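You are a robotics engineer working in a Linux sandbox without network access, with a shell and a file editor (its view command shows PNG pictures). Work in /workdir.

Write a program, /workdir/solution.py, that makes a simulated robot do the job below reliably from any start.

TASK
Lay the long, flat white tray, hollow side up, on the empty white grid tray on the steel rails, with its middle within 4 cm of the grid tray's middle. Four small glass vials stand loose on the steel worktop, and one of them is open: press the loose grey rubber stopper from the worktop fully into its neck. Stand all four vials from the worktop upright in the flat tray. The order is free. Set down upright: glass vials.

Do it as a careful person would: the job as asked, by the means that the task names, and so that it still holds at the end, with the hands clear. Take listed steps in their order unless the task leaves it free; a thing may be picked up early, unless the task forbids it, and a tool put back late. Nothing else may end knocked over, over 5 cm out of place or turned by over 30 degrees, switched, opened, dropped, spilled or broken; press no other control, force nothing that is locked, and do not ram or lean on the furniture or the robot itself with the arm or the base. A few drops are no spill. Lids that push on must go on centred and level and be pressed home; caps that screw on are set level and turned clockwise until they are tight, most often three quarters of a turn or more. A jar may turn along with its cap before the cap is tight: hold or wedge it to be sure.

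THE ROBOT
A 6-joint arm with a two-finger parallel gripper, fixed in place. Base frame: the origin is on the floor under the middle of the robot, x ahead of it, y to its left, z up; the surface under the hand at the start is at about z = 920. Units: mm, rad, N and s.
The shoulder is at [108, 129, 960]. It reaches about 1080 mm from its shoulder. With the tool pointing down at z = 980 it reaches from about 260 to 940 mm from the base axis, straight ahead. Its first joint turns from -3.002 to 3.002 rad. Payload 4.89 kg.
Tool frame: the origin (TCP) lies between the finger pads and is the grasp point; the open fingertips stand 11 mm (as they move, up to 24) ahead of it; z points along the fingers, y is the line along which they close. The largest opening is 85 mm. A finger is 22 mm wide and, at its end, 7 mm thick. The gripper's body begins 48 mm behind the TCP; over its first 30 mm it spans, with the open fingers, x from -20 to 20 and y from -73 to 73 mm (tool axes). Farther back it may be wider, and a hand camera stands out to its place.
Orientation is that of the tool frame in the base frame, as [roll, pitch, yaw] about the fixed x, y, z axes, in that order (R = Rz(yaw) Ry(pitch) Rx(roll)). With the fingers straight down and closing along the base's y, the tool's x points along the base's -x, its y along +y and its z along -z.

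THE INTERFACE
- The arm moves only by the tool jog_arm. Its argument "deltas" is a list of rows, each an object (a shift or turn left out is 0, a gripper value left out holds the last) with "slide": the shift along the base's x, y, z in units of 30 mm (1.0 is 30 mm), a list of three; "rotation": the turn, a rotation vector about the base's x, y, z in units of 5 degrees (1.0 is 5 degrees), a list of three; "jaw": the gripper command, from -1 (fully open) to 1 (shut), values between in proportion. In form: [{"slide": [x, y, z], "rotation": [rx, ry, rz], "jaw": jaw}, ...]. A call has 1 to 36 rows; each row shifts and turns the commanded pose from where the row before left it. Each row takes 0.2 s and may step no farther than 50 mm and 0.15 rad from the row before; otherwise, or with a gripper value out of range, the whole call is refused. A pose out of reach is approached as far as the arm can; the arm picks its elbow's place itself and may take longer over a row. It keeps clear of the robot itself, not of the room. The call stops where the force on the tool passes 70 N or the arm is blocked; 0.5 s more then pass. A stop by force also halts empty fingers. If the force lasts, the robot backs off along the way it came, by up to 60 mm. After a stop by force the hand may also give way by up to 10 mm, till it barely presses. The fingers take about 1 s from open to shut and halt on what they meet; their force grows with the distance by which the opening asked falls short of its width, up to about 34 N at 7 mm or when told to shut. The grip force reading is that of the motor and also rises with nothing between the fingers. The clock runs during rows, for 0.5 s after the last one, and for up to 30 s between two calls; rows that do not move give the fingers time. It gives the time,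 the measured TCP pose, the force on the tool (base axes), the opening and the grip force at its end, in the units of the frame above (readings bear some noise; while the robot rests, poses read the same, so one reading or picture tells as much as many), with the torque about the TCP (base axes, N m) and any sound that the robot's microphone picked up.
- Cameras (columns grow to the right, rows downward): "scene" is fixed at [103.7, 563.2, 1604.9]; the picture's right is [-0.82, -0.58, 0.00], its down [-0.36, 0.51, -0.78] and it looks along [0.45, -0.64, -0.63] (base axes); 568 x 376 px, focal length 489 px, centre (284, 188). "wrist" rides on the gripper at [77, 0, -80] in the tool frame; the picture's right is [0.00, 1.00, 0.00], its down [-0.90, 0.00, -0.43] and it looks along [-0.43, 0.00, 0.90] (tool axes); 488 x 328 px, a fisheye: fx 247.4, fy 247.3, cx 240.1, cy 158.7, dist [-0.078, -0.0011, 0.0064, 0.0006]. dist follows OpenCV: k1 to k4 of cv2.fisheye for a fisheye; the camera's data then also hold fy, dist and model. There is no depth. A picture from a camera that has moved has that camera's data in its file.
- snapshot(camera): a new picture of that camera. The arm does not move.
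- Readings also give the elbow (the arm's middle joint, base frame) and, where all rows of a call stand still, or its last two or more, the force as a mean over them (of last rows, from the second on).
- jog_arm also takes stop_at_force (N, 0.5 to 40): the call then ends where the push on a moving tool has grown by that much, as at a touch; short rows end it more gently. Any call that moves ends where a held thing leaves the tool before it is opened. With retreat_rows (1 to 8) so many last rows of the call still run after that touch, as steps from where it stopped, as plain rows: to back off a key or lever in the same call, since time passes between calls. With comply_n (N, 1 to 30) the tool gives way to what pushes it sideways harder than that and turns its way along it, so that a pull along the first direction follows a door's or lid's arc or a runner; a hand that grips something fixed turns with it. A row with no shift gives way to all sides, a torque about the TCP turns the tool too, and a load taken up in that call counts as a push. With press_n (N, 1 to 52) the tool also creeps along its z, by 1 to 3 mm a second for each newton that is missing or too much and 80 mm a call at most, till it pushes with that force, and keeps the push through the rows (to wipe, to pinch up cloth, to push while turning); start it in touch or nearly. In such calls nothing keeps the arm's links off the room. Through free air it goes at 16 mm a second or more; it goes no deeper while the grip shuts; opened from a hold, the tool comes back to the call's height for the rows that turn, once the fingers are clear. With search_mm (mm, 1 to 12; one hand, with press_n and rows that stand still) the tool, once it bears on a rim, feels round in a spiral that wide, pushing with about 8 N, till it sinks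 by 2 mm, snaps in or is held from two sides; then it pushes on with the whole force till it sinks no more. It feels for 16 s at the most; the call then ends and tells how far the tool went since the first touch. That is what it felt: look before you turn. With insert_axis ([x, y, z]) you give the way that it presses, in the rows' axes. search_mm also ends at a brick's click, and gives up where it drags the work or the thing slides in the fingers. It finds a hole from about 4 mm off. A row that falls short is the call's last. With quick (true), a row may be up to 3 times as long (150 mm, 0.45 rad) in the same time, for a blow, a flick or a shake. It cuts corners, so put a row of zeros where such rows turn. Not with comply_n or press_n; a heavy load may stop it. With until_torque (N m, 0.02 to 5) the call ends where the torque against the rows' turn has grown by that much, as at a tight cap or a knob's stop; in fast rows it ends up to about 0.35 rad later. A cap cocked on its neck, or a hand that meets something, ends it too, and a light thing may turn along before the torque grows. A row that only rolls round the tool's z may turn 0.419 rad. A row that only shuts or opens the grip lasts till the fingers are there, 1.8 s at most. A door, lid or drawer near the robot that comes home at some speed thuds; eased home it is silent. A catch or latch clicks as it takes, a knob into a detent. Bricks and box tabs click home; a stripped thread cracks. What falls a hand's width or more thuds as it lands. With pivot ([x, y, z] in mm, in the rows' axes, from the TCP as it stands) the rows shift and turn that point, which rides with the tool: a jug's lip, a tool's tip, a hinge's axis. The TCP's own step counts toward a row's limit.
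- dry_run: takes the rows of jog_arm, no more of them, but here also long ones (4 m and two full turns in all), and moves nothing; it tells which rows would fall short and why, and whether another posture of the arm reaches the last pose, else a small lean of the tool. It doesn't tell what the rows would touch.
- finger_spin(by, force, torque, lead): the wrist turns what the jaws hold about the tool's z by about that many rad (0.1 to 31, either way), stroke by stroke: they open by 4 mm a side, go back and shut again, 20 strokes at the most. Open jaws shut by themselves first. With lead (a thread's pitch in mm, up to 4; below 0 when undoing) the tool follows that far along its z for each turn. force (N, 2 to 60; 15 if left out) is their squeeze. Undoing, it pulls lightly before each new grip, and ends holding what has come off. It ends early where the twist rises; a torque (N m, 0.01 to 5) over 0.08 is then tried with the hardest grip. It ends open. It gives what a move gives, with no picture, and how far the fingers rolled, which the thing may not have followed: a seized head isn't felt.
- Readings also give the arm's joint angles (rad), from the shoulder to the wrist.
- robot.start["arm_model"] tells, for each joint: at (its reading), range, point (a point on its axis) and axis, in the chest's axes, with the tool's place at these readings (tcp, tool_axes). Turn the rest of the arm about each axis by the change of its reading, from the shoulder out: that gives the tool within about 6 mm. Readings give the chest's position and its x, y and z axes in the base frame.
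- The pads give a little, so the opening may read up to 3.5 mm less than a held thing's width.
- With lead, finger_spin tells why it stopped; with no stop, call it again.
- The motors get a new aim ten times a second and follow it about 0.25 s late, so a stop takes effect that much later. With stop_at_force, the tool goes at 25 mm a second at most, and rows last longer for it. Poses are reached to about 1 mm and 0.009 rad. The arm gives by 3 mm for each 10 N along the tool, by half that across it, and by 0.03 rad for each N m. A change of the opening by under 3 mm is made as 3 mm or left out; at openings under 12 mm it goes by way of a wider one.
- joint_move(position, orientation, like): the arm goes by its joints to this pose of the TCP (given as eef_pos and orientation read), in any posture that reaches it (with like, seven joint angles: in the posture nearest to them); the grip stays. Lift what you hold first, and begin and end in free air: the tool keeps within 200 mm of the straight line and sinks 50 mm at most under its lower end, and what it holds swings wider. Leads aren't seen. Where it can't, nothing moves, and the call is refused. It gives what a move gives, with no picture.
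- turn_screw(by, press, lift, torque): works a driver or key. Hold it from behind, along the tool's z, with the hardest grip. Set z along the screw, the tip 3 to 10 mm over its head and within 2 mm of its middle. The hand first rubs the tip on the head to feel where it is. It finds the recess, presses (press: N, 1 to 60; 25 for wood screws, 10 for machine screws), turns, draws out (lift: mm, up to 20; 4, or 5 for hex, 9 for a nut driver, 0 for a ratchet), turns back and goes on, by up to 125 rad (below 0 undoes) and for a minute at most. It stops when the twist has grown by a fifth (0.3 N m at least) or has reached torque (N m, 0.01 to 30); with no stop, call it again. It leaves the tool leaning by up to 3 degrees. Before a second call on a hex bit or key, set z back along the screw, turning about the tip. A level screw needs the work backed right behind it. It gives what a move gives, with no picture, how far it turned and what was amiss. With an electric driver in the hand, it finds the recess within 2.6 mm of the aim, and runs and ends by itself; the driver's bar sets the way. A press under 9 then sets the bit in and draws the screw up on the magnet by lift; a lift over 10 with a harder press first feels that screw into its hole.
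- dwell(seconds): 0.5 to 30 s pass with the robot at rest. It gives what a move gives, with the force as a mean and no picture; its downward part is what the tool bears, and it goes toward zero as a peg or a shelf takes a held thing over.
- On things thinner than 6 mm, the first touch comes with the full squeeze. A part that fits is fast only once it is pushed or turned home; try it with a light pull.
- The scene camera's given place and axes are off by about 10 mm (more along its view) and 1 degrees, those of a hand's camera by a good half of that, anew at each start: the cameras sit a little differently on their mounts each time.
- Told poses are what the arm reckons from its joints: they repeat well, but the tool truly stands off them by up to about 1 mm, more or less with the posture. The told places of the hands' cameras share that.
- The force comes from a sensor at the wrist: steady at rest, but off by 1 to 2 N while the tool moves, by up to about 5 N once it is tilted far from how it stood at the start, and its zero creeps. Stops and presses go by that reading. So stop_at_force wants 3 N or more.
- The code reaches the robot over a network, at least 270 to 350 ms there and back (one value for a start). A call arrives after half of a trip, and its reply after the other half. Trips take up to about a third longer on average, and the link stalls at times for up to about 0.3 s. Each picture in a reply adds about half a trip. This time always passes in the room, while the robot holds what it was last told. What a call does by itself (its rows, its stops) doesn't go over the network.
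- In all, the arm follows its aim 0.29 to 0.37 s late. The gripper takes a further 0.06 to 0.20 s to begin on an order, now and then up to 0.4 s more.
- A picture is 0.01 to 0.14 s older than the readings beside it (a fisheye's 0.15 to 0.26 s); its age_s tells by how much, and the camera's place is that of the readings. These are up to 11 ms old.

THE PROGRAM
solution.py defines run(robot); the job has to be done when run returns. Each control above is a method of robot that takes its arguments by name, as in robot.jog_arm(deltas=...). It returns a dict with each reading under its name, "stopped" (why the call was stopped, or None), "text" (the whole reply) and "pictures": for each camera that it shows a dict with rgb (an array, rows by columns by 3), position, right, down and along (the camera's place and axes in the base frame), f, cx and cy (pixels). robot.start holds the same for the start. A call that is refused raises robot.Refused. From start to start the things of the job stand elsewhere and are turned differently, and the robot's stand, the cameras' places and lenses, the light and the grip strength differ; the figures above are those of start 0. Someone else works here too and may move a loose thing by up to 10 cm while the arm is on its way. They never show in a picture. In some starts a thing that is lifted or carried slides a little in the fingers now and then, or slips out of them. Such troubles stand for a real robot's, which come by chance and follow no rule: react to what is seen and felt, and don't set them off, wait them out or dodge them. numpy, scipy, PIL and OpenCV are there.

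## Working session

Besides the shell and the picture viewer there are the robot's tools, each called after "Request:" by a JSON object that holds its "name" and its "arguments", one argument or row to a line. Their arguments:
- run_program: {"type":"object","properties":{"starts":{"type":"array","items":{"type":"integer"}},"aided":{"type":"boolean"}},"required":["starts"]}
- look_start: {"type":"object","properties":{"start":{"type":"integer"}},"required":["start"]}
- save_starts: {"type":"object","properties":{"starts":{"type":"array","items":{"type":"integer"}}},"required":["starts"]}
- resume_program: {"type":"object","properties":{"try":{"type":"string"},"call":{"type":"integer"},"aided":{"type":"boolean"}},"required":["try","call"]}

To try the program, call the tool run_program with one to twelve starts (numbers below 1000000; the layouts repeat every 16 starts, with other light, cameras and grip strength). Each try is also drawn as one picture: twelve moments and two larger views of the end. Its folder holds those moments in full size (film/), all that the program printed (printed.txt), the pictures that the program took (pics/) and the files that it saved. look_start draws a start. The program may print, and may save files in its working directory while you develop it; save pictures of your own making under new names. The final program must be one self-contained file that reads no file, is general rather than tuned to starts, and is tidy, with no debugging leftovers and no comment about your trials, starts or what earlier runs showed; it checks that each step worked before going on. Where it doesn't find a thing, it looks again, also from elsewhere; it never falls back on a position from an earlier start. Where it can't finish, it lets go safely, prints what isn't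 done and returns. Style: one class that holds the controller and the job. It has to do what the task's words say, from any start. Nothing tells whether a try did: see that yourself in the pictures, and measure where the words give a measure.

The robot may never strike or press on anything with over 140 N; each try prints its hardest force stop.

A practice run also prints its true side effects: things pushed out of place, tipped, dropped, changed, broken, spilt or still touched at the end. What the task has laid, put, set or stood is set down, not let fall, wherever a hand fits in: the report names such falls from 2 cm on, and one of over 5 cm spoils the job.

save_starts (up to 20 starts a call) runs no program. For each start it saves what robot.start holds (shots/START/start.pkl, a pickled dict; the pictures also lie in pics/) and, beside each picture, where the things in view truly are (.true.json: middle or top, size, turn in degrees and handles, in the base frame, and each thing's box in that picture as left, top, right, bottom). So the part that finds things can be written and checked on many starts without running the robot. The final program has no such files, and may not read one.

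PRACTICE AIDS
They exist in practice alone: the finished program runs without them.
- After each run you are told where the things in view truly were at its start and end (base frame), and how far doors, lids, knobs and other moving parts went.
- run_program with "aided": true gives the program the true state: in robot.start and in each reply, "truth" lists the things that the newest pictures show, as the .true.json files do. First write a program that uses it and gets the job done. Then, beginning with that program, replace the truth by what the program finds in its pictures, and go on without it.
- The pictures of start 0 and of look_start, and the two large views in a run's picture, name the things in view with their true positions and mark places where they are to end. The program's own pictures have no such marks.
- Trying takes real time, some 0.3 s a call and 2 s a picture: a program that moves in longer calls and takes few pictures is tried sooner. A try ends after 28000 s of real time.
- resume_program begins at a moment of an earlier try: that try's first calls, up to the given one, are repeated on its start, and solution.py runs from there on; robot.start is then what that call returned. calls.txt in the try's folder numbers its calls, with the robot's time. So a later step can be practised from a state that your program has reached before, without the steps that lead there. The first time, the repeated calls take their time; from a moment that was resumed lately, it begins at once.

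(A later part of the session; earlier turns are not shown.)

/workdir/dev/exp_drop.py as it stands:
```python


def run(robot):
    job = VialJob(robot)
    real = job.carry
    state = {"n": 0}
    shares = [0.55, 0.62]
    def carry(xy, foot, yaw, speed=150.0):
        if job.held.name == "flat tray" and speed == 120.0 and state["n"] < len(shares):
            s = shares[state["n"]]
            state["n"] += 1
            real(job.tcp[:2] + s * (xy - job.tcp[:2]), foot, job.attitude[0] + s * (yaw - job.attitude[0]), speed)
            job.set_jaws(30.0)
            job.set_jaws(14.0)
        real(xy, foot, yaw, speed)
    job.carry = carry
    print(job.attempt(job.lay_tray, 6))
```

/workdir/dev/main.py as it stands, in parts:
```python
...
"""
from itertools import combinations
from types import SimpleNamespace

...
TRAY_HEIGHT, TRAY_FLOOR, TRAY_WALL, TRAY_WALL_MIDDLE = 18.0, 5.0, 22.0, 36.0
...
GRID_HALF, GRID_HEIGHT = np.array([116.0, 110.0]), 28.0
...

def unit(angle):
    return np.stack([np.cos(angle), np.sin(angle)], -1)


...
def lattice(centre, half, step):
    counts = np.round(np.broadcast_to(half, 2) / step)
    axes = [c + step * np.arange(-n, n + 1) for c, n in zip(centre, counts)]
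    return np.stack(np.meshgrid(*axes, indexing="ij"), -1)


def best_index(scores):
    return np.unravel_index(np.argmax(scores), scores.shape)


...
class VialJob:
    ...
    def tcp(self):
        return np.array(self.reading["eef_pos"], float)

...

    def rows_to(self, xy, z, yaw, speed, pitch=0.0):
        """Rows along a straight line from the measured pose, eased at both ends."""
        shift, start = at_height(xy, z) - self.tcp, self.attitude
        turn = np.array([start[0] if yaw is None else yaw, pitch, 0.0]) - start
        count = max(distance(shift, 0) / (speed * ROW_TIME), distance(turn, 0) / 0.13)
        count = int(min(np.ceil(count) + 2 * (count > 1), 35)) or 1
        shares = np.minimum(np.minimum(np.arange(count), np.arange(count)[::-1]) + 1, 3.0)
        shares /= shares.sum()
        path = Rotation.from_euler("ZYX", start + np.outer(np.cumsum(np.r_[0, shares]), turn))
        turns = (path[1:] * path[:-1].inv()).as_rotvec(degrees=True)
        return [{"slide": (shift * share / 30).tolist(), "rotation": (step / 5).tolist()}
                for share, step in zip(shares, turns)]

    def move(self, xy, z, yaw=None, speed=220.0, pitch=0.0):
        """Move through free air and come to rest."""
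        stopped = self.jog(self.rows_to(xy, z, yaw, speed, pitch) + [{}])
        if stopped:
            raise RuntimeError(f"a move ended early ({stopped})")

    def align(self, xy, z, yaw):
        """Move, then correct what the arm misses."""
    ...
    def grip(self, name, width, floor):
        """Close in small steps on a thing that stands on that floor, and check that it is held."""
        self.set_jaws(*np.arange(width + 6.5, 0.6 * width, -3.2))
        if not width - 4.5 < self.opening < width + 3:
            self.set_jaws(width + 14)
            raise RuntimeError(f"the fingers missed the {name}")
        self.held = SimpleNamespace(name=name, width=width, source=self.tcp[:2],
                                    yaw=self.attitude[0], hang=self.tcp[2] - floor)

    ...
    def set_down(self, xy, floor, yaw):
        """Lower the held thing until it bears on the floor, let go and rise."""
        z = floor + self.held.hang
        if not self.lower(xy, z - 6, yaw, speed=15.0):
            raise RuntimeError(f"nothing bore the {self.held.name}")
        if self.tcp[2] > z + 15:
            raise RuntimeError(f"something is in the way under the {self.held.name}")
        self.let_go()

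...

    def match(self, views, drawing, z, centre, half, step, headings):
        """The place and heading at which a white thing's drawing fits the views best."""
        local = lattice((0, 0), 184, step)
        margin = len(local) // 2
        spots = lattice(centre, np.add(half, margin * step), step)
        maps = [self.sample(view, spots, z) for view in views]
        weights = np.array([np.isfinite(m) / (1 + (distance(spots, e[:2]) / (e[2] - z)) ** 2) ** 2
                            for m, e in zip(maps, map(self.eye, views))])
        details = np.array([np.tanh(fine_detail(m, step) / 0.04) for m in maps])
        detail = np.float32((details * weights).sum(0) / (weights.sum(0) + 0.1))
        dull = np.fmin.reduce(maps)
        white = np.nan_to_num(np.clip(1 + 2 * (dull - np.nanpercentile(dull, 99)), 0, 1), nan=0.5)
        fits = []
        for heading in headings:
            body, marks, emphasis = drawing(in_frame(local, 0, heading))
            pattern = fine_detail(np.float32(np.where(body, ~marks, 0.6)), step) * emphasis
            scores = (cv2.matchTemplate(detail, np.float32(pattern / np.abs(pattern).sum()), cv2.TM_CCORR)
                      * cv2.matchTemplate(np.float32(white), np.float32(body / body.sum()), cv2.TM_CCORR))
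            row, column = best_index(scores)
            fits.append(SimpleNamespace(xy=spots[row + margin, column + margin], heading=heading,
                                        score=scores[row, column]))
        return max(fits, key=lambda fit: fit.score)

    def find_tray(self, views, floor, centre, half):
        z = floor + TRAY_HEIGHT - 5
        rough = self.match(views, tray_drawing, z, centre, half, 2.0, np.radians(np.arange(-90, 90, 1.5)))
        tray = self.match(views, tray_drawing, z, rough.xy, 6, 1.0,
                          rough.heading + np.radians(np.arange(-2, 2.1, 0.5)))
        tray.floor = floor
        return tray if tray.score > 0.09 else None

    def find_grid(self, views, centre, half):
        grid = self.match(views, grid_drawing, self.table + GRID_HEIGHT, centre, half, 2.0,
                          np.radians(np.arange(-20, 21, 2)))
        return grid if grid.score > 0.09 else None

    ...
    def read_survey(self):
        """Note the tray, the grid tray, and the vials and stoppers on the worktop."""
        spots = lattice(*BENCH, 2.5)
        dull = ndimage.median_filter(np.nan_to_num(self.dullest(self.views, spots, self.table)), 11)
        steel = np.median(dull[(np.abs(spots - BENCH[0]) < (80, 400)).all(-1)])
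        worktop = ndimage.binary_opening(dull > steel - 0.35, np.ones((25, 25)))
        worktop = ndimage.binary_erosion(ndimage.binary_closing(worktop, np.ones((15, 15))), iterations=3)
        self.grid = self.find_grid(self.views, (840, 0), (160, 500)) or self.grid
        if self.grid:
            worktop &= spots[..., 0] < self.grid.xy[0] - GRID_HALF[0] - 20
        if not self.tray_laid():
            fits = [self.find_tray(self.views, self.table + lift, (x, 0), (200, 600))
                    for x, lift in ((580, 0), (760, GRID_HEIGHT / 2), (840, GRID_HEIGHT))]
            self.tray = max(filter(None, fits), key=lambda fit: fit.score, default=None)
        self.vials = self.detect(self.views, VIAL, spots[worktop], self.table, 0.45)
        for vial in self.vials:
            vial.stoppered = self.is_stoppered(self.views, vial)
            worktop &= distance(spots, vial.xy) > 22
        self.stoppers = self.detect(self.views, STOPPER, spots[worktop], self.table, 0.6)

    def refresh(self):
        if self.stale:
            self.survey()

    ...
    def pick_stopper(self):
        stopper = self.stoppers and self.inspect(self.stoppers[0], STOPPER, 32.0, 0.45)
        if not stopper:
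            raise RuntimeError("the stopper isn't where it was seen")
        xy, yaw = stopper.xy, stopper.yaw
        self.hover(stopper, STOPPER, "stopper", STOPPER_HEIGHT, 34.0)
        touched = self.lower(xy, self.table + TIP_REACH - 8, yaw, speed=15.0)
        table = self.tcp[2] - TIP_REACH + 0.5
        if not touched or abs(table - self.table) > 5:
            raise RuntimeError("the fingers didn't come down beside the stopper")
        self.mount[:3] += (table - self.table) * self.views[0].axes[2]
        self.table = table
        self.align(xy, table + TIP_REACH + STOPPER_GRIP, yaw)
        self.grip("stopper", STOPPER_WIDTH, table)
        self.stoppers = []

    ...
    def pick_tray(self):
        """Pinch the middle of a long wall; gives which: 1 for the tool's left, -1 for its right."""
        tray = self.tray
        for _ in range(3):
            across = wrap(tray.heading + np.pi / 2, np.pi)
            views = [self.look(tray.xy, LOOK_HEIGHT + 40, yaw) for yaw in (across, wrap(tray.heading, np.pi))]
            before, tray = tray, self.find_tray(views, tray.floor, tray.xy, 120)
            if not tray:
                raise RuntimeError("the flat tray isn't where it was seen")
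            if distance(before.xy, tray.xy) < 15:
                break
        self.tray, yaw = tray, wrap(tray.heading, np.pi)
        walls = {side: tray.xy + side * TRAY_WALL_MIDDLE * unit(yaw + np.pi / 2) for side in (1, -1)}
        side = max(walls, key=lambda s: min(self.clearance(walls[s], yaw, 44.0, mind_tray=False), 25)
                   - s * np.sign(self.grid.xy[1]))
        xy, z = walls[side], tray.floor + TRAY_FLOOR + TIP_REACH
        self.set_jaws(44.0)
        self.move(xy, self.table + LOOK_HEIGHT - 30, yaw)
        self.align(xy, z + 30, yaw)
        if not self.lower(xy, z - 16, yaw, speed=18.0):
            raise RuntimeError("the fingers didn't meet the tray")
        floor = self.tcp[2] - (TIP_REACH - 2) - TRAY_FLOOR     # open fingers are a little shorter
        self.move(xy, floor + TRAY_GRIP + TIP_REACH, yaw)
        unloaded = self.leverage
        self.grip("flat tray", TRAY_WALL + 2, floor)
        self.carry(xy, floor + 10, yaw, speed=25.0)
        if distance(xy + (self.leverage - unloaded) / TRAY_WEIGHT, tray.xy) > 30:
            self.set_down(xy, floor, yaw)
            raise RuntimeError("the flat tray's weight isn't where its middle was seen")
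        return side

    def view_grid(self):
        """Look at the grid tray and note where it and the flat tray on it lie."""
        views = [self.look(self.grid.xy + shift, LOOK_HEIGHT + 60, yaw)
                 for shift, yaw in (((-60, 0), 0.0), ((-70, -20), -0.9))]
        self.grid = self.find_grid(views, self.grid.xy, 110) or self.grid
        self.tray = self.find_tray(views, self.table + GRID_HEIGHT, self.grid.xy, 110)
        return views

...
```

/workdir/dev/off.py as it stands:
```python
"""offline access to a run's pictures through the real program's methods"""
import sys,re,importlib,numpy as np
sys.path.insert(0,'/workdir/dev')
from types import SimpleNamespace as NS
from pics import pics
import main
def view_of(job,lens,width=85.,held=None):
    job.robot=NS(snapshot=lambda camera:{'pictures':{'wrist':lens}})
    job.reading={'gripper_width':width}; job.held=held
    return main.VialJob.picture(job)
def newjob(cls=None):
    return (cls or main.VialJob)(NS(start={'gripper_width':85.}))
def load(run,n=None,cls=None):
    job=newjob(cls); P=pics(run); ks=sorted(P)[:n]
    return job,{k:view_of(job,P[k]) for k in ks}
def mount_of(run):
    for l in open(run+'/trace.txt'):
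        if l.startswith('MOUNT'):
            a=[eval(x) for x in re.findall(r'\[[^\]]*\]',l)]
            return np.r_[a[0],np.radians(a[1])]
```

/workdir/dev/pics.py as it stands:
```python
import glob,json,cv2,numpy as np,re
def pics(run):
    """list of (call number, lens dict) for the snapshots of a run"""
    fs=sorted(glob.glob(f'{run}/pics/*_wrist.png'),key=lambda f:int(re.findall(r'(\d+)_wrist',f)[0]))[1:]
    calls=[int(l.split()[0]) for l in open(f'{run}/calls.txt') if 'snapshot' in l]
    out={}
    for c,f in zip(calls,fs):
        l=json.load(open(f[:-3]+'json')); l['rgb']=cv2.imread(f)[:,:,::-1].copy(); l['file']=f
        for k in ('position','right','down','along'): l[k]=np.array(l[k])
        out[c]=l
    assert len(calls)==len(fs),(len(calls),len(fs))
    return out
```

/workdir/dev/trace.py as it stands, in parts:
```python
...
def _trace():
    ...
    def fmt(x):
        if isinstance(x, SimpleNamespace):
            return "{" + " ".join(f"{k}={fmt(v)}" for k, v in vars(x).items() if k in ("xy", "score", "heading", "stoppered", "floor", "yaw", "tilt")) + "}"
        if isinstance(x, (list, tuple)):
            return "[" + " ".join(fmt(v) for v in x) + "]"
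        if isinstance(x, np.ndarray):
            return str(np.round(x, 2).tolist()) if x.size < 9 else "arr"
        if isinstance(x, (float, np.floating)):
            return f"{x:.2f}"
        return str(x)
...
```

```bash
cd /workdir && python - <<'E'
p='dev/main.py'; s=open(p).read()
def rep(a,b):
    global s
    assert s.count(a)==1,(a,s.count(a)); s=s.replace(a,b)
rep('''    def match(self, views, drawing, z, centre, half, step, headings):
        """The place and heading at which a white thing's drawing fits the views best."""
        local = lattice((0, 0), 184, step)
        margin = len(local) // 2
        spots = lattice(centre, np.add(half, margin * step), step)
''','''    def match(self, views, drawing, height, guess, half, step, headings):
        """The pose near the guess at which a white thing's drawing fits the views best.

        The drawing lies that high over the guess's floor, which rises along x by its slope.
        """
        local = lattice((0, 0), 184, step)
        margin = len(local) // 2
        spots = lattice(guess.xy, np.add(half, margin * step), step)
        floor = guess.floor + guess.slope * (spots[..., 0] - guess.xy[0])
        z = floor + height
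''')
rep('''            row, column = best_index(scores)
            fits.append(SimpleNamespace(xy=spots[row + margin, column + margin], heading=heading,
                                        score=scores[row, column]))
''','''            cell = tuple(np.add(best_index(scores), margin))
            fits.append(Pose(spots[cell], floor[cell], guess.slope, heading, scores.max()))
''')
rep('''    def find_tray(self, views, floor, centre, half):
        z = floor + TRAY_HEIGHT - 5
        rough = self.match(views, tray_drawing, z, centre, half, 2.0, np.radians(np.arange(-90, 90, 1.5)))
        tray = self.match(views, tray_drawing, z, rough.xy, 6, 1.0,
                          rough.heading + np.radians(np.arange(-2, 2.1, 0.5)))
        tray.floor = floor
        return tray if tray.score > 0.09 else None

    def find_grid(self, views, centre, half):
        grid = self.match(views, grid_drawing, self.table + GRID_HEIGHT, centre, half, 2.0,
                          np.radians(np.arange(-20, 21, 2)))
''','''    def find_tray(self, views, guess, half):
        tray = self.match(views, tray_drawing, TRAY_HEIGHT - 5, guess, half, 2.0,
                          np.radians(np.arange(-90, 90, 1.5)))
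        tray = self.match(views, tray_drawing, TRAY_HEIGHT - 5, tray, 6, 1.0,
                          tray.heading + np.radians(np.arange(-2, 2.1, 0.5)))
        return tray if tray.score > 0.09 else None

    def find_grid(self, views, centre, half):
        grid = self.match(views, grid_drawing, 0, Pose(centre, self.table + GRID_HEIGHT), half, 2.0,
                          np.radians(np.arange(-20, 21, 2)))
''')
rep('''            fits = [self.find_tray(self.views, self.table + lift, (x, 0), (200, 600))
                    for x, lift in ((580, 0), (760, GRID_HEIGHT / 2), (840, GRID_HEIGHT))]
            self.tray = max(filter(None, fits), key=lambda fit: fit.score, default=None)
''','''            self.tray = self.seek_tray()
''')
rep('''    def refresh(self):''','''    def seek_tray(self):
        """The flat tray on the worktop, on the grid tray, or leaning from the one onto the other."""
        fits = [self.find_tray(self.views, Pose((620, 0), self.table), (300, 600))]
        if self.grid:
            edge = self.grid.xy - (GRID_HALF[0], 0)
            fits += [self.find_tray(self.views, Pose(edge, self.grid.floor, slope), (240, 160))
                     for slope in (0.0, 0.11, 0.155)]
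        return max(filter(None, fits), key=lambda fit: fit.score, default=None)

    def refresh(self):''')
rep("self.find_tray(views, tray.floor, tray.xy, 120)","self.find_tray(views, tray, 120)")
rep("self.find_tray(views, self.table + GRID_HEIGHT, self.grid.xy, 110)","self.find_tray(views, self.grid, 110)")
rep('''from itertools import combinations
''','''from collections import namedtuple
from itertools import combinations
''')
rep('''

def unit(angle):''','''
Pose = namedtuple("Pose", "xy floor slope heading score", defaults=(0.0, 0.0, 0.0))


def unit(angle):''')
rep('''    def rows_to(self, xy, z, yaw, speed, pitch=0.0):''','''    def rows_to(self, xy, z, yaw, speed):''')
rep("if yaw is None else yaw, pitch, 0.0])","if yaw is None else yaw, 0.0, 0.0])")
rep("speed=220.0, pitch=0.0):","speed=220.0):")
rep("self.rows_to(xy, z, yaw, speed, pitch) + [{}]","self.rows_to(xy, z, yaw, speed) + [{}]")
rep("        if self.tcp[2] > z + 15:","        if self.tcp[2] > z + 22:")
open(p,'w').write(s)
p='dev/trace.py'; s=open(p).read()
rep('''        if isinstance(x, (list, tuple)):''','''        if isinstance(x, Pose):
            return "{" + " ".join(f"{k}={fmt(v)}" for k, v in x._asdict().items()) + "}"
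        if isinstance(x, (list, tuple)):''')
open(p,'w').write(s)
E
cat > /tmp/a.py <<'E'
import sys,time; sys.path.insert(0,'/workdir/dev')
from off import *
from main import *
np.set_printoptions(suppress=True,precision=2,linewidth=200)
for s in (27,10,37):
    run=f'runs/016_start{s}'; P=pics(run); ks=sorted(P)
    job=newjob(); job.mount=mount_of(run)
    for part in (ks[-12:],ks[-24:-12]):
        job.views=[view_of(job,P[k]) for k in part]
        job.grid=job.find_grid(job.views,(840,0),(160,500)); print(s,job.grid)
        edge=job.grid.xy-(116,0); t=time.time()
        for slope in (0.11,0.155): print('   ',job.find_tray(job.views,Pose(edge,948.,slope),(240,160)))
        print(time.time()-t)
E
python /tmp/a.py
```

```text
27 Pose(xy=array([ 816., -174.]), floor=np.float64(948.0), slope=0.0, heading=np.float64(0.0), score=np.float32(0.122536235))
    Pose(xy=array([ 676., -149.]), floor=np.float64(945.36), slope=0.11, heading=np.float64(-0.1832595714594046), score=np.float32(0.19167934))
    Pose(xy=array([ 673., -148.]), floor=np.float64(943.815), slope=0.155, heading=np.float64(-0.1832595714594046), score=np.float32(0.19630682))
1.8555667400360107
27 Pose(xy=array([ 816., -174.]), floor=np.float64(948.0), slope=0.0, heading=np.float64(0.0), score=np.float32(0.14247285))
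    Pose(xy=array([ 676., -149.]), floor=np.float64(945.36), slope=0.11, heading=np.float64(-0.17453292519943295), score=np.float32(0.15217167))
    Pose(xy=array([ 674., -149.]), floor=np.float64(943.97), slope=0.155, heading=np.float64(-0.1832595714594046), score=np.float32(0.1617414))
1.8471839427947998
10 Pose(xy=array([ 816., -176.]), floor=np.float64(948.0), slope=0.0, heading=np.float64(0.0), score=np.float32(0.13470867))
    Pose(xy=array([ 656., -166.]), floor=np.float64(943.16), slope=0.11, heading=np.float64(-0.07853981633974483), score=np.float32(0.20246099))
    Pose(xy=array([ 654., -166.]), floor=np.float64(940.87), slope=0.155, heading=np.float64(-0.06981317007977318), score=np.float32(0.16436344))
1.8603174686431885
10 Pose(xy=array([ 816., -176.]), floor=np.float64(948.0), slope=0.0, heading=np.float64(0.0), score=np.float32(0.15955652))
    Pose(xy=array([ 656., -166.]), floor=np.float64(943.16), slope=0.11, heading=np.float64(-0.06981317007977318), score=np.float32(0.18276754))
    Pose(xy=array([ 654., -166.]), floor=np.float64(940.87), slope=0.155, heading=np.float64(-0.07853981633974483), score=np.float32(0.14038809))
1.8382353782653809
37 Pose(xy=array([ 916., -176.]), floor=np.float64(948.0), slope=0.0, heading=np.float64(0.0), score=np.float32(0.12603961))
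    Pose(xy=array([756., -97.]), floor=np.float64(943.16), slope=0.11, heading=np.float64(-0.2007128639793479), score=np.float32(0.15851553))
    Pose(xy=array([755., -97.]), floor=np.float64(941.025), slope=0.155, heading=np.float64(-0.2007128639793479), score=np.float32(0.11634066))
1.8359694480895996
37 Pose(xy=array([ 916., -176.]), floor=np.float64(948.0), slope=0.0, heading=np.float64(0.0), score=np.float32(0.16692626))
    Pose(xy=array([756., -97.]), floor=np.float64(943.16), slope=0.11, heading=np.float64(-0.2007128639793479), score=np.float32(0.17594226))
    Pose(xy=array([754., -96.]), floor=np.float64(940.87), slope=0.155, heading=np.float64(-0.2007128639793479), score=np.float32(0.13844426))
1.8627612590789795
```

```bash
cd /workdir && python - <<'E'
p='dev/main.py'; s=open(p).read()
def rep(a,b):
    global s
    assert s.count(a)==1,(a,s.count(a)); s=s.replace(a,b)
rep("for slope in (0.0, 0.11, 0.155)]","for slope in (0.0, 0.13)]")
rep("self.grid = self.find_grid(self.views, (840, 0), (160, 500)) or self.grid","self.grid = self.grid or self.find_grid(self.views, (840, 0), (160, 500))")
open(p,'w').write(s)
E
sed -i 's/shares = \[0.55, 0.62\]/shares = [0.48, 0.15]/' dev/exp_drop.py; cat dev/main.py dev/trace.py dev/exp_drop.py > solution.py
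```

```text
(no output)
```

Request:
{"name": "run_program", "arguments": {
  "starts": [27,10],
  "aided": true
}}

```text
start 27: the program ran to its end; ended at 574 s after 278 calls; force stops 0; side effects: none; picture: runs/017_start27/film.png
truly, at the start (base frame, mm): flat white tray middle [506.0, -126.0, 929.0], turned 157.0 degrees; central grid tray top top [816.0, -176.0, 948.0], turned -90.0 degrees; glass vial middle [599.0, 25.0, 944.0], turned 97.0 degrees; flat tray well top [506.0, -126.0, 925.0], turned 157.0 degrees; stoppered vial middle [550.0, -318.0, 944.0], turned -90.0 degrees; stoppered vial middle [430.0, -328.0, 944.0], turned -90.0 degrees; stoppered vial middle [530.0, 292.0, 944.0], turned -90.0 degrees; rubber stopper middle [420.0, 150.0, 925.0], turned -90.0 degrees; rubber stopper middle [530.0, 292.0, 966.0], turned -90.0 degrees
truly, at the end (base frame, mm): flat white tray middle [676.0, -148.0, 953.0], turned 166.0 degrees; central grid tray top top [816.0, -176.0, 948.0], turned -90.0 degrees; glass vial middle [599.0, 25.0, 944.0], turned 97.0 degrees; flat tray well top [676.0, -148.0, 949.0], turned 166.0 degrees; stoppered vial middle [550.0, -318.0, 944.0], turned -90.0 degrees; stoppered vial middle [430.0, -328.0, 944.0], turned -90.0 degrees; stoppered vial middle [530.0, 292.0, 944.0], turned -90.0 degrees; central grid tray middle [816.0, -176.0, 934.0], turned -90.0 degrees; rubber stopper middle [550.0, -318.0, 966.0], turned -90.0 degrees; rubber stopper middle [420.0, 150.0, 925.0], turned -90.0 degrees; lane stop peg middle [720.0, 305.0, 928.0], slid to 0.0 (shut 0.0, open 25.0); rubber stopper middle [530.0, 292.0, 966.0], turned -90.0 degrees
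truly, parts that move: lane stop peg slides from 0 (shut) to 25 (open) mm: 0 at the start, 0 to 0 on the way, 0 at the end; digital scale tare button slides from 0 (shut) to 2 (open) mm: -0 at the start, -0 to -0 on the way, -0 at the end; doser plunger slides from 0 (shut) to 20 (open) mm: -0 at the start, -0 to -0 on the way, -0 at the end; infeed switch turns from 0 (shut) to 60 (open) degrees: 0 at the start, 0 to 0 on the way, 0 at the end; main switch turns from 0 (shut) to 60 (open) degrees: 60 at the start, 60 to 60 on the way, 60 at the end; outfeed switch turns from 0 (shut) to 60 (open) degrees: 0 at the start, 0 to 0 on the way, 0 at the end; fill button slides from 0 (shut) to 4 (open) mm: -0 at the start, -0 to -0 on the way, -0 at the end; turntable switch turns from 0 (shut) to 60 (open) degrees: 0 at the start, 0 to 0 on the way, 0 at the end
Trouble: the flat tray slipped out of the fingers.
Trouble: the flat tray slipped out of the fingers.
Trouble: the flat tray's weight isn't where its middle was seen.
Trouble: the flat tray's weight isn't where its middle was seen.
Trouble: the flat tray's weight isn't where its middle was seen.
Trouble: the flat tray's weight isn't where its middle was seen.
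False

start 10: the program ran to its end; ended at 322 s after 154 calls; force stops 0; side effects: none; picture: runs/017_start10/film.png
truly, at the start (base frame, mm): flat white tray middle [457.0, -163.0, 929.0], turned 170.0 degrees; central grid tray top top [816.0, -176.0, 948.0], turned -90.0 degrees; glass vial middle [503.0, 213.0, 944.0], turned 115.0 degrees; flat tray well top [457.0, -163.0, 925.0], turned 170.0 degrees; stoppered vial middle [550.0, -285.0, 944.0], turned -90.0 degrees; stoppered vial middle [430.0, -295.0, 944.0], turned -90.0 degrees; stoppered vial middle [530.0, 325.0, 944.0], turned -90.0 degrees; rubber stopper middle [430.0, -295.0, 966.0], turned -90.0 degrees; rubber stopper middle [550.0, -285.0, 966.0], turned -90.0 degrees; steel dish middle [380.0, -595.0, 929.0], turned -90.0 degrees
truly, at the end (base frame, mm): flat white tray middle [817.0, -176.0, 957.0], turned -180.0 degrees; central grid tray top top [817.0, -176.0, 948.0], turned -90.0 degrees; glass vial middle [503.0, 213.0, 944.0], turned 115.0 degrees; flat tray well top [817.0, -176.0, 953.0], turned -180.0 degrees; stoppered vial middle [550.0, -285.0, 944.0], turned -90.0 degrees; stoppered vial middle [430.0, -295.0, 944.0], turned -90.0 degrees; stoppered vial middle [530.0, 325.0, 944.0], turned -90.0 degrees; central grid tray middle [817.0, -176.0, 934.0], turned -90.0 degrees; rubber stopper middle [550.0, -285.0, 966.0], turned -90.0 degrees; rubber stopper middle [430.0, -295.0, 966.0], turned -90.0 degrees
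truly, parts that move: lane stop peg slides from 0 (shut) to 25 (open) mm: 0 at the start, 0 to 0 on the way, 0 at the end; infeed switch turns from 0 (shut) to 60 (open) degrees: 0 at the start, 0 to 0 on the way, 0 at the end; main switch turns from 0 (shut) to 60 (open) degrees: 60 at the start, 60 to 60 on the way, 60 at the end; outfeed switch turns from 0 (shut) to 60 (open) degrees: 0 at the start, 0 to 0 on the way, 0 at the end; turntable switch turns from 0 (shut) to 60 (open) degrees: 0 at the start, 0 to 0 on the way, 0 at the end; fill button slides from 0 (shut) to 4 (open) mm: -0 at the start, -0 to -0 on the way, -0 at the end; reset button slides from 0 (shut) to 4 (open) mm: -0 at the start, -0 to -0 on the way, -0 at the end; doser plunger slides from 0 (shut) to 20 (open) mm: -0 at the start, -0 to -0 on the way, -0 at the end
Trouble: the flat tray slipped out of the fingers.
Trouble: the flat tray slipped out of the fingers.
True
```

```bash
cd /workdir; for s in 27 10; do echo == $s; grep -E "^(PRINT|find_tray -> \{|pick_tray)" runs/017_start$s/trace.txt | cut -c1-110 | head -24; tail -26 runs/017_start$s/trace.txt | cut -c1-130 | head -18; done
```

```text
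== 27
find_tray -> {xy=[506.0, -125.0] floor=920.00 slope=0.00 heading=-0.40 score=0.19}
find_tray -> {xy=[505.0, -125.0] floor=920.00 slope=0.00 heading=-0.40 score=0.33}
pick_tray -> 1
PRINT Trouble: the flat tray slipped out of the fingers.
find_tray -> {xy=[650.0, -147.0] floor=941.76 slope=0.13 heading=-0.22 score=0.19}
find_tray -> {xy=[650.0, -146.0] floor=941.76 slope=0.13 heading=-0.22 score=0.35}
pick_tray -> 1
PRINT Trouble: the flat tray slipped out of the fingers.
find_tray -> {xy=[678.0, -144.0] floor=945.40 slope=0.13 heading=-0.20 score=0.22}
find_tray -> {xy=[679.0, -144.0] floor=945.53 slope=0.13 heading=-0.20 score=0.29}
PRINT Trouble: the flat tray's weight isn't where its middle was seen.
find_tray -> {xy=[679.0, -143.0] floor=945.53 slope=0.13 heading=-0.21 score=0.19}
find_tray -> {xy=[679.0, -143.0] floor=945.53 slope=0.13 heading=-0.20 score=0.34}
PRINT Trouble: the flat tray's weight isn't where its middle was seen.
find_tray -> {xy=[678.0, -141.0] floor=945.40 slope=0.13 heading=-0.21 score=0.19}
find_tray -> {xy=[679.0, -142.0] floor=945.53 slope=0.13 heading=-0.21 score=0.28}
PRINT Trouble: the flat tray's weight isn't where its middle was seen.
find_tray -> {xy=[678.0, -144.0] floor=945.40 slope=0.13 heading=-0.23 score=0.21}
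find_tray -> {xy=[678.0, -144.0] floor=945.40 slope=0.13 heading=-0.23 score=0.31}
PRINT Trouble: the flat tray's weight isn't where its middle was seen.
PRINT False
find_tray -> {xy=[678.0, -144.0] floor=945.40 slope=0.13 heading=-0.23 score=0.21}
SURVEY vials [{xy=[529.15, 293.1] floor=920.00 score=0.90 stoppered=True} {xy=[549.0, -317.25] floor=920.00 score=0.85 stoppered=T
  #261 t539 [677.4, -143.3, 1099.6] att[77.0, 0.0, 0.0] F[0.0, -0.3, -0.3] M[0.03, 0.02, 0.01] w85.2 g0.1   
  #262 picture
  #263 t544 [677.9, -144.1, 1099.6] att[-13.0, -0.0, -0.0] F[0.6, 0.2, 0.1] M[-0.04, 0.11, 0.0] w85.2 g0.0   
  #264 picture
find_tray -> {xy=[678.0, -144.0] floor=945.40 slope=0.13 heading=-0.23 score=0.31}
  #265 t548 [678.0, -144.1, 1099.6] att[-13.0, -0.0, -0.0] F[0.5, 0.0, 0.2] M[-0.01, 0.09, 0.0] w44.0 g0.0   
  #266 t550 [685.5, -109.1, 1030.1] att[-13.0, -0.0, -0.0] F[0.4, -0.2, 1.1] M[0.01, 0.07, 0.01] w44.0 g0.0   
  #267 t552 [686.5, -109.1, 1004.7] att[-13.0, -0.0, 0.0] F[-0.8, 0.1, 0.3] M[-0.03, -0.09, 0.01] w44.0 g0.0   
  #268 t555 [685.9, -108.8, 973.3] att[-13.0, -0.0, -0.0] F[-0.4, 0.7, 2.7] M[-0.17, 0.0, -0.02] w44.0 g0.5 {'stop_at_force': 4.0}
  #269 t557 [686.0, -109.1, 967.1] att[-13.0, 0.0, -0.0] F[0.6, -0.7, 2.5] M[-0.03, 0.07, 0.0] w44.0 g0.3 {'stop_at_force': 4.0} s
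  #270 t558 [685.9, -109.1, 966.9] att[-13.0, 0.0, 0.0] F[0.3, -0.3, 2.1] M[-0.04, 0.0, 0.0] w44.0 g0.9 {'stop_at_force': 4.0} sto
  #271 t560 [686.0, -109.2, 969.5] att[-13.0, 0.0, 0.0] F[0.6, -0.2, 2.4] M[-0.05, 0.0, 0.0] w44.0 g0.3   
  #272 t562 [686.4, -109.0, 969.5] att[-13.0, 0.0, 0.0] F[-0.1, -0.2, 2.8] M[-0.02, -0.11, 0.01] w23.2 g1.9  stopped in row 5: the
grip -> None
  #273 t564 [686.2, -108.9, 979.3] att[-13.0, 0.0, -0.0] F[0.2, 0.1, 0.4] M[-0.03, 0.05, -0.01] w22.8 g0.0   
  #274 t566 [686.2, -108.9, 975.9] att[-13.0, -0.0, -0.0] F[-1.4, 1.1, 2.6] M[-0.13, 0.0, 0.0] w22.8 g0.0 {'stop_at_force': 4.0} s
== 10
find_tray -> {xy=[456.0, -163.0] floor=920.00 slope=0.00 heading=-0.17 score=0.19}
find_tray -> {xy=[456.0, -163.0] floor=920.00 slope=0.00 heading=-0.17 score=0.36}
pick_tray -> 1
PRINT Trouble: the flat tray slipped out of the fingers.
find_tray -> {xy=[626.0, -169.0] floor=938.38 slope=0.13 heading=-0.10 score=0.16}
find_tray -> {xy=[624.0, -168.0] floor=938.12 slope=0.13 heading=-0.10 score=0.33}
pick_tray -> 1
PRINT Trouble: the flat tray slipped out of the fingers.
find_tray -> {xy=[656.0, -163.0] floor=942.28 slope=0.13 heading=-0.09 score=0.20}
find_tray -> {xy=[656.0, -163.0] floor=942.28 slope=0.13 heading=-0.10 score=0.35}
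pick_tray -> 1
find_tray -> {xy=[816.0, -177.0] floor=948.00 slope=0.00 heading=0.00 score=0.33}
PRINT True
  #136 t285 [659.5, -126.8, 1001.5] att[-6.0, 0.0, 0.0] F[0.1, 1.0, 0.9] M[-0.14, 0.0, 0.01] w44.0 g0.0   
  #137 t288 [659.3, -127.6, 970.1] att[-6.0, 0.0, 0.0] F[-1.0, -0.1, 1.8] M[0.03, -0.1, -0.01] w44.0 g0.1 {'stop_at_force': 4.0} s
  #138 t289 [658.8, -127.6, 970.0] att[-5.0, 0.0, -0.0] F[-0.7, 0.0, -0.5] M[-0.04, -0.09, 0.01] w44.0 g0.0 {'stop_at_force': 4.0}
  #139 t291 [659.5, -126.9, 972.0] att[-5.0, -0.0, -0.0] F[-1.1, -0.1, -0.5] M[0.0, -0.17, 0.01] w44.0 g0.1   
  #140 t295 [659.4, -127.0, 972.4] att[-5.0, -0.0, -0.0] F[-1.5, 0.1, -0.1] M[0.15, -0.07, 0.02] w21.5 g18.6   
grip -> None
  #141 t297 [659.8, -126.5, 982.3] att[-5.0, 0.0, 0.0] F[-0.2, 0.4, -3.8] M[0.04, -0.05, -0.02] w21.5 g18.4   
pick_tray -> 1
  #142 t299 [659.9, -126.4, 1015.5] att[-5.0, 0.0, 0.0] F[-0.6, 0.0, -3.5] M[0.07, -0.08, -0.01] w21.5 g18.7   
  #143 t302 [816.1, -140.1, 1015.7] att[-0.0, 0.0, 0.0] F[-0.6, -1.1, -3.4] M[0.26, -0.09, 0.0] w21.5 g18.6   
  #144 t304 [816.3, -140.1, 994.6] att[0.0, 0.0, -0.0] F[-0.1, -0.2, -2.9] M[0.12, -0.02, 0.01] w21.5 g18.6   
  #145 t307 [815.8, -140.1, 977.8] att[0.0, -0.0, 0.0] F[-0.1, -0.1, 0.3] M[-0.04, -0.14, 0.02] w21.5 g18.5 {'stop_at_force': 4.0}
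  #146 t309 [815.8, -140.1, 977.8] att[0.0, -0.0, 0.0] F[-0.3, 0.4, 1.9] M[-0.01, 0.16, -0.01] w21.5 g18.5 {'stop_at_force': 4.0} 
  #147 t310 [815.9, -140.1, 977.8] att[0.0, 0.0, 0.0] F[-0.5, -0.1, 0.3] M[0.01, -0.08, 0.02] w40.0 g0.1   
  #148 t312 [816.3, -140.4, 1037.7] att[0.0, 0.0, -0.0] F[0.2, -0.3, -0.3] M[0.05, 0.03, -0.01] w40.3 g0.1   
set_down -> None
  #149 t314 [816.3, -140.4, 1037.8] att[0.0, 0.0, -0.0] F[0.0, -0.4, -0.4] M[0.06, 0.01, -0.01] w85.1 g0.1   
  #150 t316 [816.3, -140.2, 1049.7] att[0.0, 0.0, 0.0] F[-1.1, 0.1, -0.4] M[-0.03, -0.17, 0.0] w85.1 g0.0   
```

```bash
cd /workdir && grep -B6 -A3 "^grip" runs/017_start27/trace.txt | cut -c1-220 | sed -n 23,56p; grep -n "272" runs/017_start27/calls.txt | cut -c1-400
```

```text
  #135 t280 [686.4, -108.8, 1004.7] att[-12.0, 0.0, 0.0] F[0.1, -0.1, 0.6] M[0.0, 0.02, 0.01] w44.8 g0.1   
  #136 t284 [685.7, -108.7, 973.6] att[-11.0, -0.0, -0.0] F[0.3, -0.2, 0.9] M[0.02, 0.05, 0.0] w44.8 g0.0 {'stop_at_force': 4.0} stopped in row 12: the force on the tool changed by as much as was asked; the commanded po 
  #137 t286 [685.9, -109.4, 966.7] att[-11.0, -0.0, -0.0] F[0.4, 0.1, 3.1] M[-0.03, 0.06, 0.0] w44.8 g0.4 {'stop_at_force': 4.0} stopped in row 6: the force on the tool changed by as much as was asked; the commanded pos 
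  #138 t287 [685.9, -109.5, 966.5] att[-11.0, 0.0, -0.0] F[-0.1, -0.4, 3.0] M[0.03, 0.06, 0.01] w44.8 g0.3 {'stop_at_force': 4.0} stopped in row 4: the force on the tool changed by as much as was asked; the commanded pos
  #139 t289 [686.3, -108.7, 968.9] att[-12.0, 0.0, 0.0] F[-0.7, -0.4, 2.8] M[-0.08, -0.02, -0.01] w44.8 g0.4   
  #140 t293 [685.7, -108.3, 968.7] att[-12.0, 1.0, 0.0] F[-1.3, 0.3, 3.1] M[0.05, -0.1, 0.03] w21.5 g36.5   
grip -> None
  #141 t295 [686.8, -109.1, 977.5] att[-12.0, 0.0, 0.0] F[-0.8, 0.1, -2.8] M[0.07, -0.11, 0.0] w21.5 g37.0   
  #142 t297 [686.7, -109.0, 976.6] att[-12.0, 0.0, 0.0] F[-0.3, 0.0, -1.2] M[0.13, -0.04, 0.0] w21.5 g37.2 {'stop_at_force': 4.0} stopped in row 4: the force on the tool changed by as much as was asked; the commanded pos
  #143 t298 [687.4, -108.8, 976.6] att[-12.0, 0.0, 0.0] F[0.4, 0.2, -0.3] M[-0.03, 0.07, 0.0] w40.0 g0.0   
--
  #178 t370 [686.4, -107.8, 1004.4] att[-11.0, 0.0, 0.0] F[-0.3, -0.2, 0.7] M[0.04, -0.02, 0.01] w44.5 g0.0   
  #179 t373 [686.1, -107.8, 973.5] att[-12.0, -0.0, -0.0] F[-1.8, 0.7, 1.9] M[-0.05, -0.03, -0.03] w44.5 g0.2 {'stop_at_force': 4.0} stopped in row 12: the force on the tool changed by as much as was asked; the commanded
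  #180 t375 [686.0, -107.5, 966.5] att[-12.0, -0.0, -0.0] F[0.6, 0.1, 2.6] M[-0.08, 0.04, 0.01] w44.5 g0.4 {'stop_at_force': 4.0} stopped in row 6: the force on the tool changed by as much as was asked; the commanded pos
  #181 t377 [685.9, -107.6, 966.4] att[-12.0, -0.0, -0.0] F[0.2, 0.0, 3.0] M[-0.05, -0.06, 0.02] w44.5 g0.1 {'stop_at_force': 4.0} stopped in row 3: the force on the tool changed by as much as was asked; the commanded po
  #182 t378 [686.0, -107.8, 969.4] att[-11.0, 0.0, 0.0] F[1.2, 0.4, 2.7] M[-0.11, 0.08, 0.0] w44.5 g0.2   
  #183 t382 [686.2, -108.2, 969.4] att[-11.0, 0.0, 0.0] F[0.1, 0.7, 3.2] M[-0.05, 0.02, 0.02] w21.5 g37.0   
grip -> None
  #184 t385 [686.5, -107.3, 978.4] att[-12.0, -0.0, -0.0] F[0.2, -0.5, 0.2] M[0.02, 0.03, -0.02] w21.5 g3.3   
  #185 t386 [686.1, -107.0, 978.4] att[-12.0, -0.0, 0.0] F[-1.1, 0.9, 1.4] M[0.01, -0.04, -0.03] w21.5 g36.7 {'stop_at_force': 4.0} stopped in row 4: the force on the tool changed by as much as was asked; the commanded p
  #186 t388 [686.2, -107.0, 978.3] att[-11.0, 0.0, -0.0] F[-0.2, -0.4, 0.1] M[0.05, -0.01, -0.01] w40.0 g0.1   
--
  #222 t460 [686.3, -106.7, 1004.6] att[-12.0, 0.0, 0.0] F[-0.1, -0.1, 0.7] M[0.0, 0.01, 0.01] w44.5 g0.1   
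  #223 t463 [685.8, -106.7, 973.4] att[-12.0, -0.0, 0.0] F[0.4, -0.2, 0.4] M[0.02, 0.06, -0.01] w44.5 g0.0 {'stop_at_force': 4.0} stopped in row 12: the force on the tool changed by as much as was asked; the commanded po
  #224 t465 [686.3, -107.1, 966.7] att[-12.0, -0.0, -0.0] F[0.1, -0.6, 2.5] M[0.04, -0.03, 0.0] w44.5 g0.7 {'stop_at_force': 4.0} stopped in row 6: the force on the tool changed by as much as was asked; the commanded pos
  #225 t467 [686.3, -107.1, 966.2] att[-12.0, -0.0, -0.0] F[1.4, -0.3, 2.4] M[-0.12, 0.05, 0.02] w44.8 g0.0 {'stop_at_force': 4.0} stopped in row 4: the force on the tool changed by as much as was asked; the commanded po
  #226 t468 [686.4, -106.5, 969.2] att[-12.0, -0.0, -0.0] F[-0.3, -1.0, 2.8] M[-0.12, -0.01, -0.01] w44.8 g0.5   
  #227 t471 [686.4, -106.4, 969.4] att[-12.0, 0.0, 0.0] F[0.6, 0.0, 2.6] M[0.0, 0.01, -0.01] w26.8 g1.3  stopped in row 4: the held thing left the tool; the commanded pose is now the measured one 
grip -> None
  #228 t473 [686.6, -106.4, 978.6] att[-12.0, 0.0, 0.0] F[0.5, -0.4, -0.2] M[0.04, 0.09, -0.01] w26.5 g0.1   
  #229 t475 [686.2, -106.8, 975.7] att[-12.0, -0.0, -0.0] F[0.3, -0.7, 1.9] M[0.09, 0.03, -0.01] w26.5 g0.1 {'stop_at_force': 4.0} stopped in row 5: the force on the tool changed by as much as was asked; the commanded po
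  #230 t477 [686.3, -107.2, 968.7] att[-12.0, 0.0, -0.0] F[0.0, -0.6, 2.7] M[-0.02, -0.02, 0.0] w26.5 g0.0 {'stop_at_force': 4.0} stopped in row 7: the force on the tool changed by as much as was asked; the commanded pos
--
  #267 t552 [686.5, -109.1, 1004.7] att[-13.0, -0.0, 0.0] F[-0.8, 0.1, 0.3] M[-0.03, -0.09, 0.01] w44.0 g0.0   
131:131 272.9 s jog_arm
272:272 562.4 s jog_arm
```

```bash
cd /workdir && python - <<'E'
p='dev/main.py'; s=open(p).read()
def rep(a,b):
    global s
    assert s.count(a)==1,(a,s.count(a)); s=s.replace(a,b)
rep('''        unloaded = self.leverage
        self.grip(''','''        self.grip(''')
rep('''        self.align(xy, z + 30, yaw)
''','''        self.align(xy, z + 30, yaw)
        unloaded = self.leverage
''')
rep("        if not width - 4.5 < self.opening < width + 3:","        if not width - 4.5 < self.opening < width + 3 or self.reading[\"grip_force\"] < 6:")
open(p,'w').write(s)
E
grep -h -B1 "^grip" runs/013_*/trace.txt | grep -o " g[0-9.]*" | sort -n -k1.3 | head -5; cat dev/main.py dev/trace.py > solution.py
```

```text
 g11.3
 g13.4
 g16.1
 g16.5
 g16.7
```

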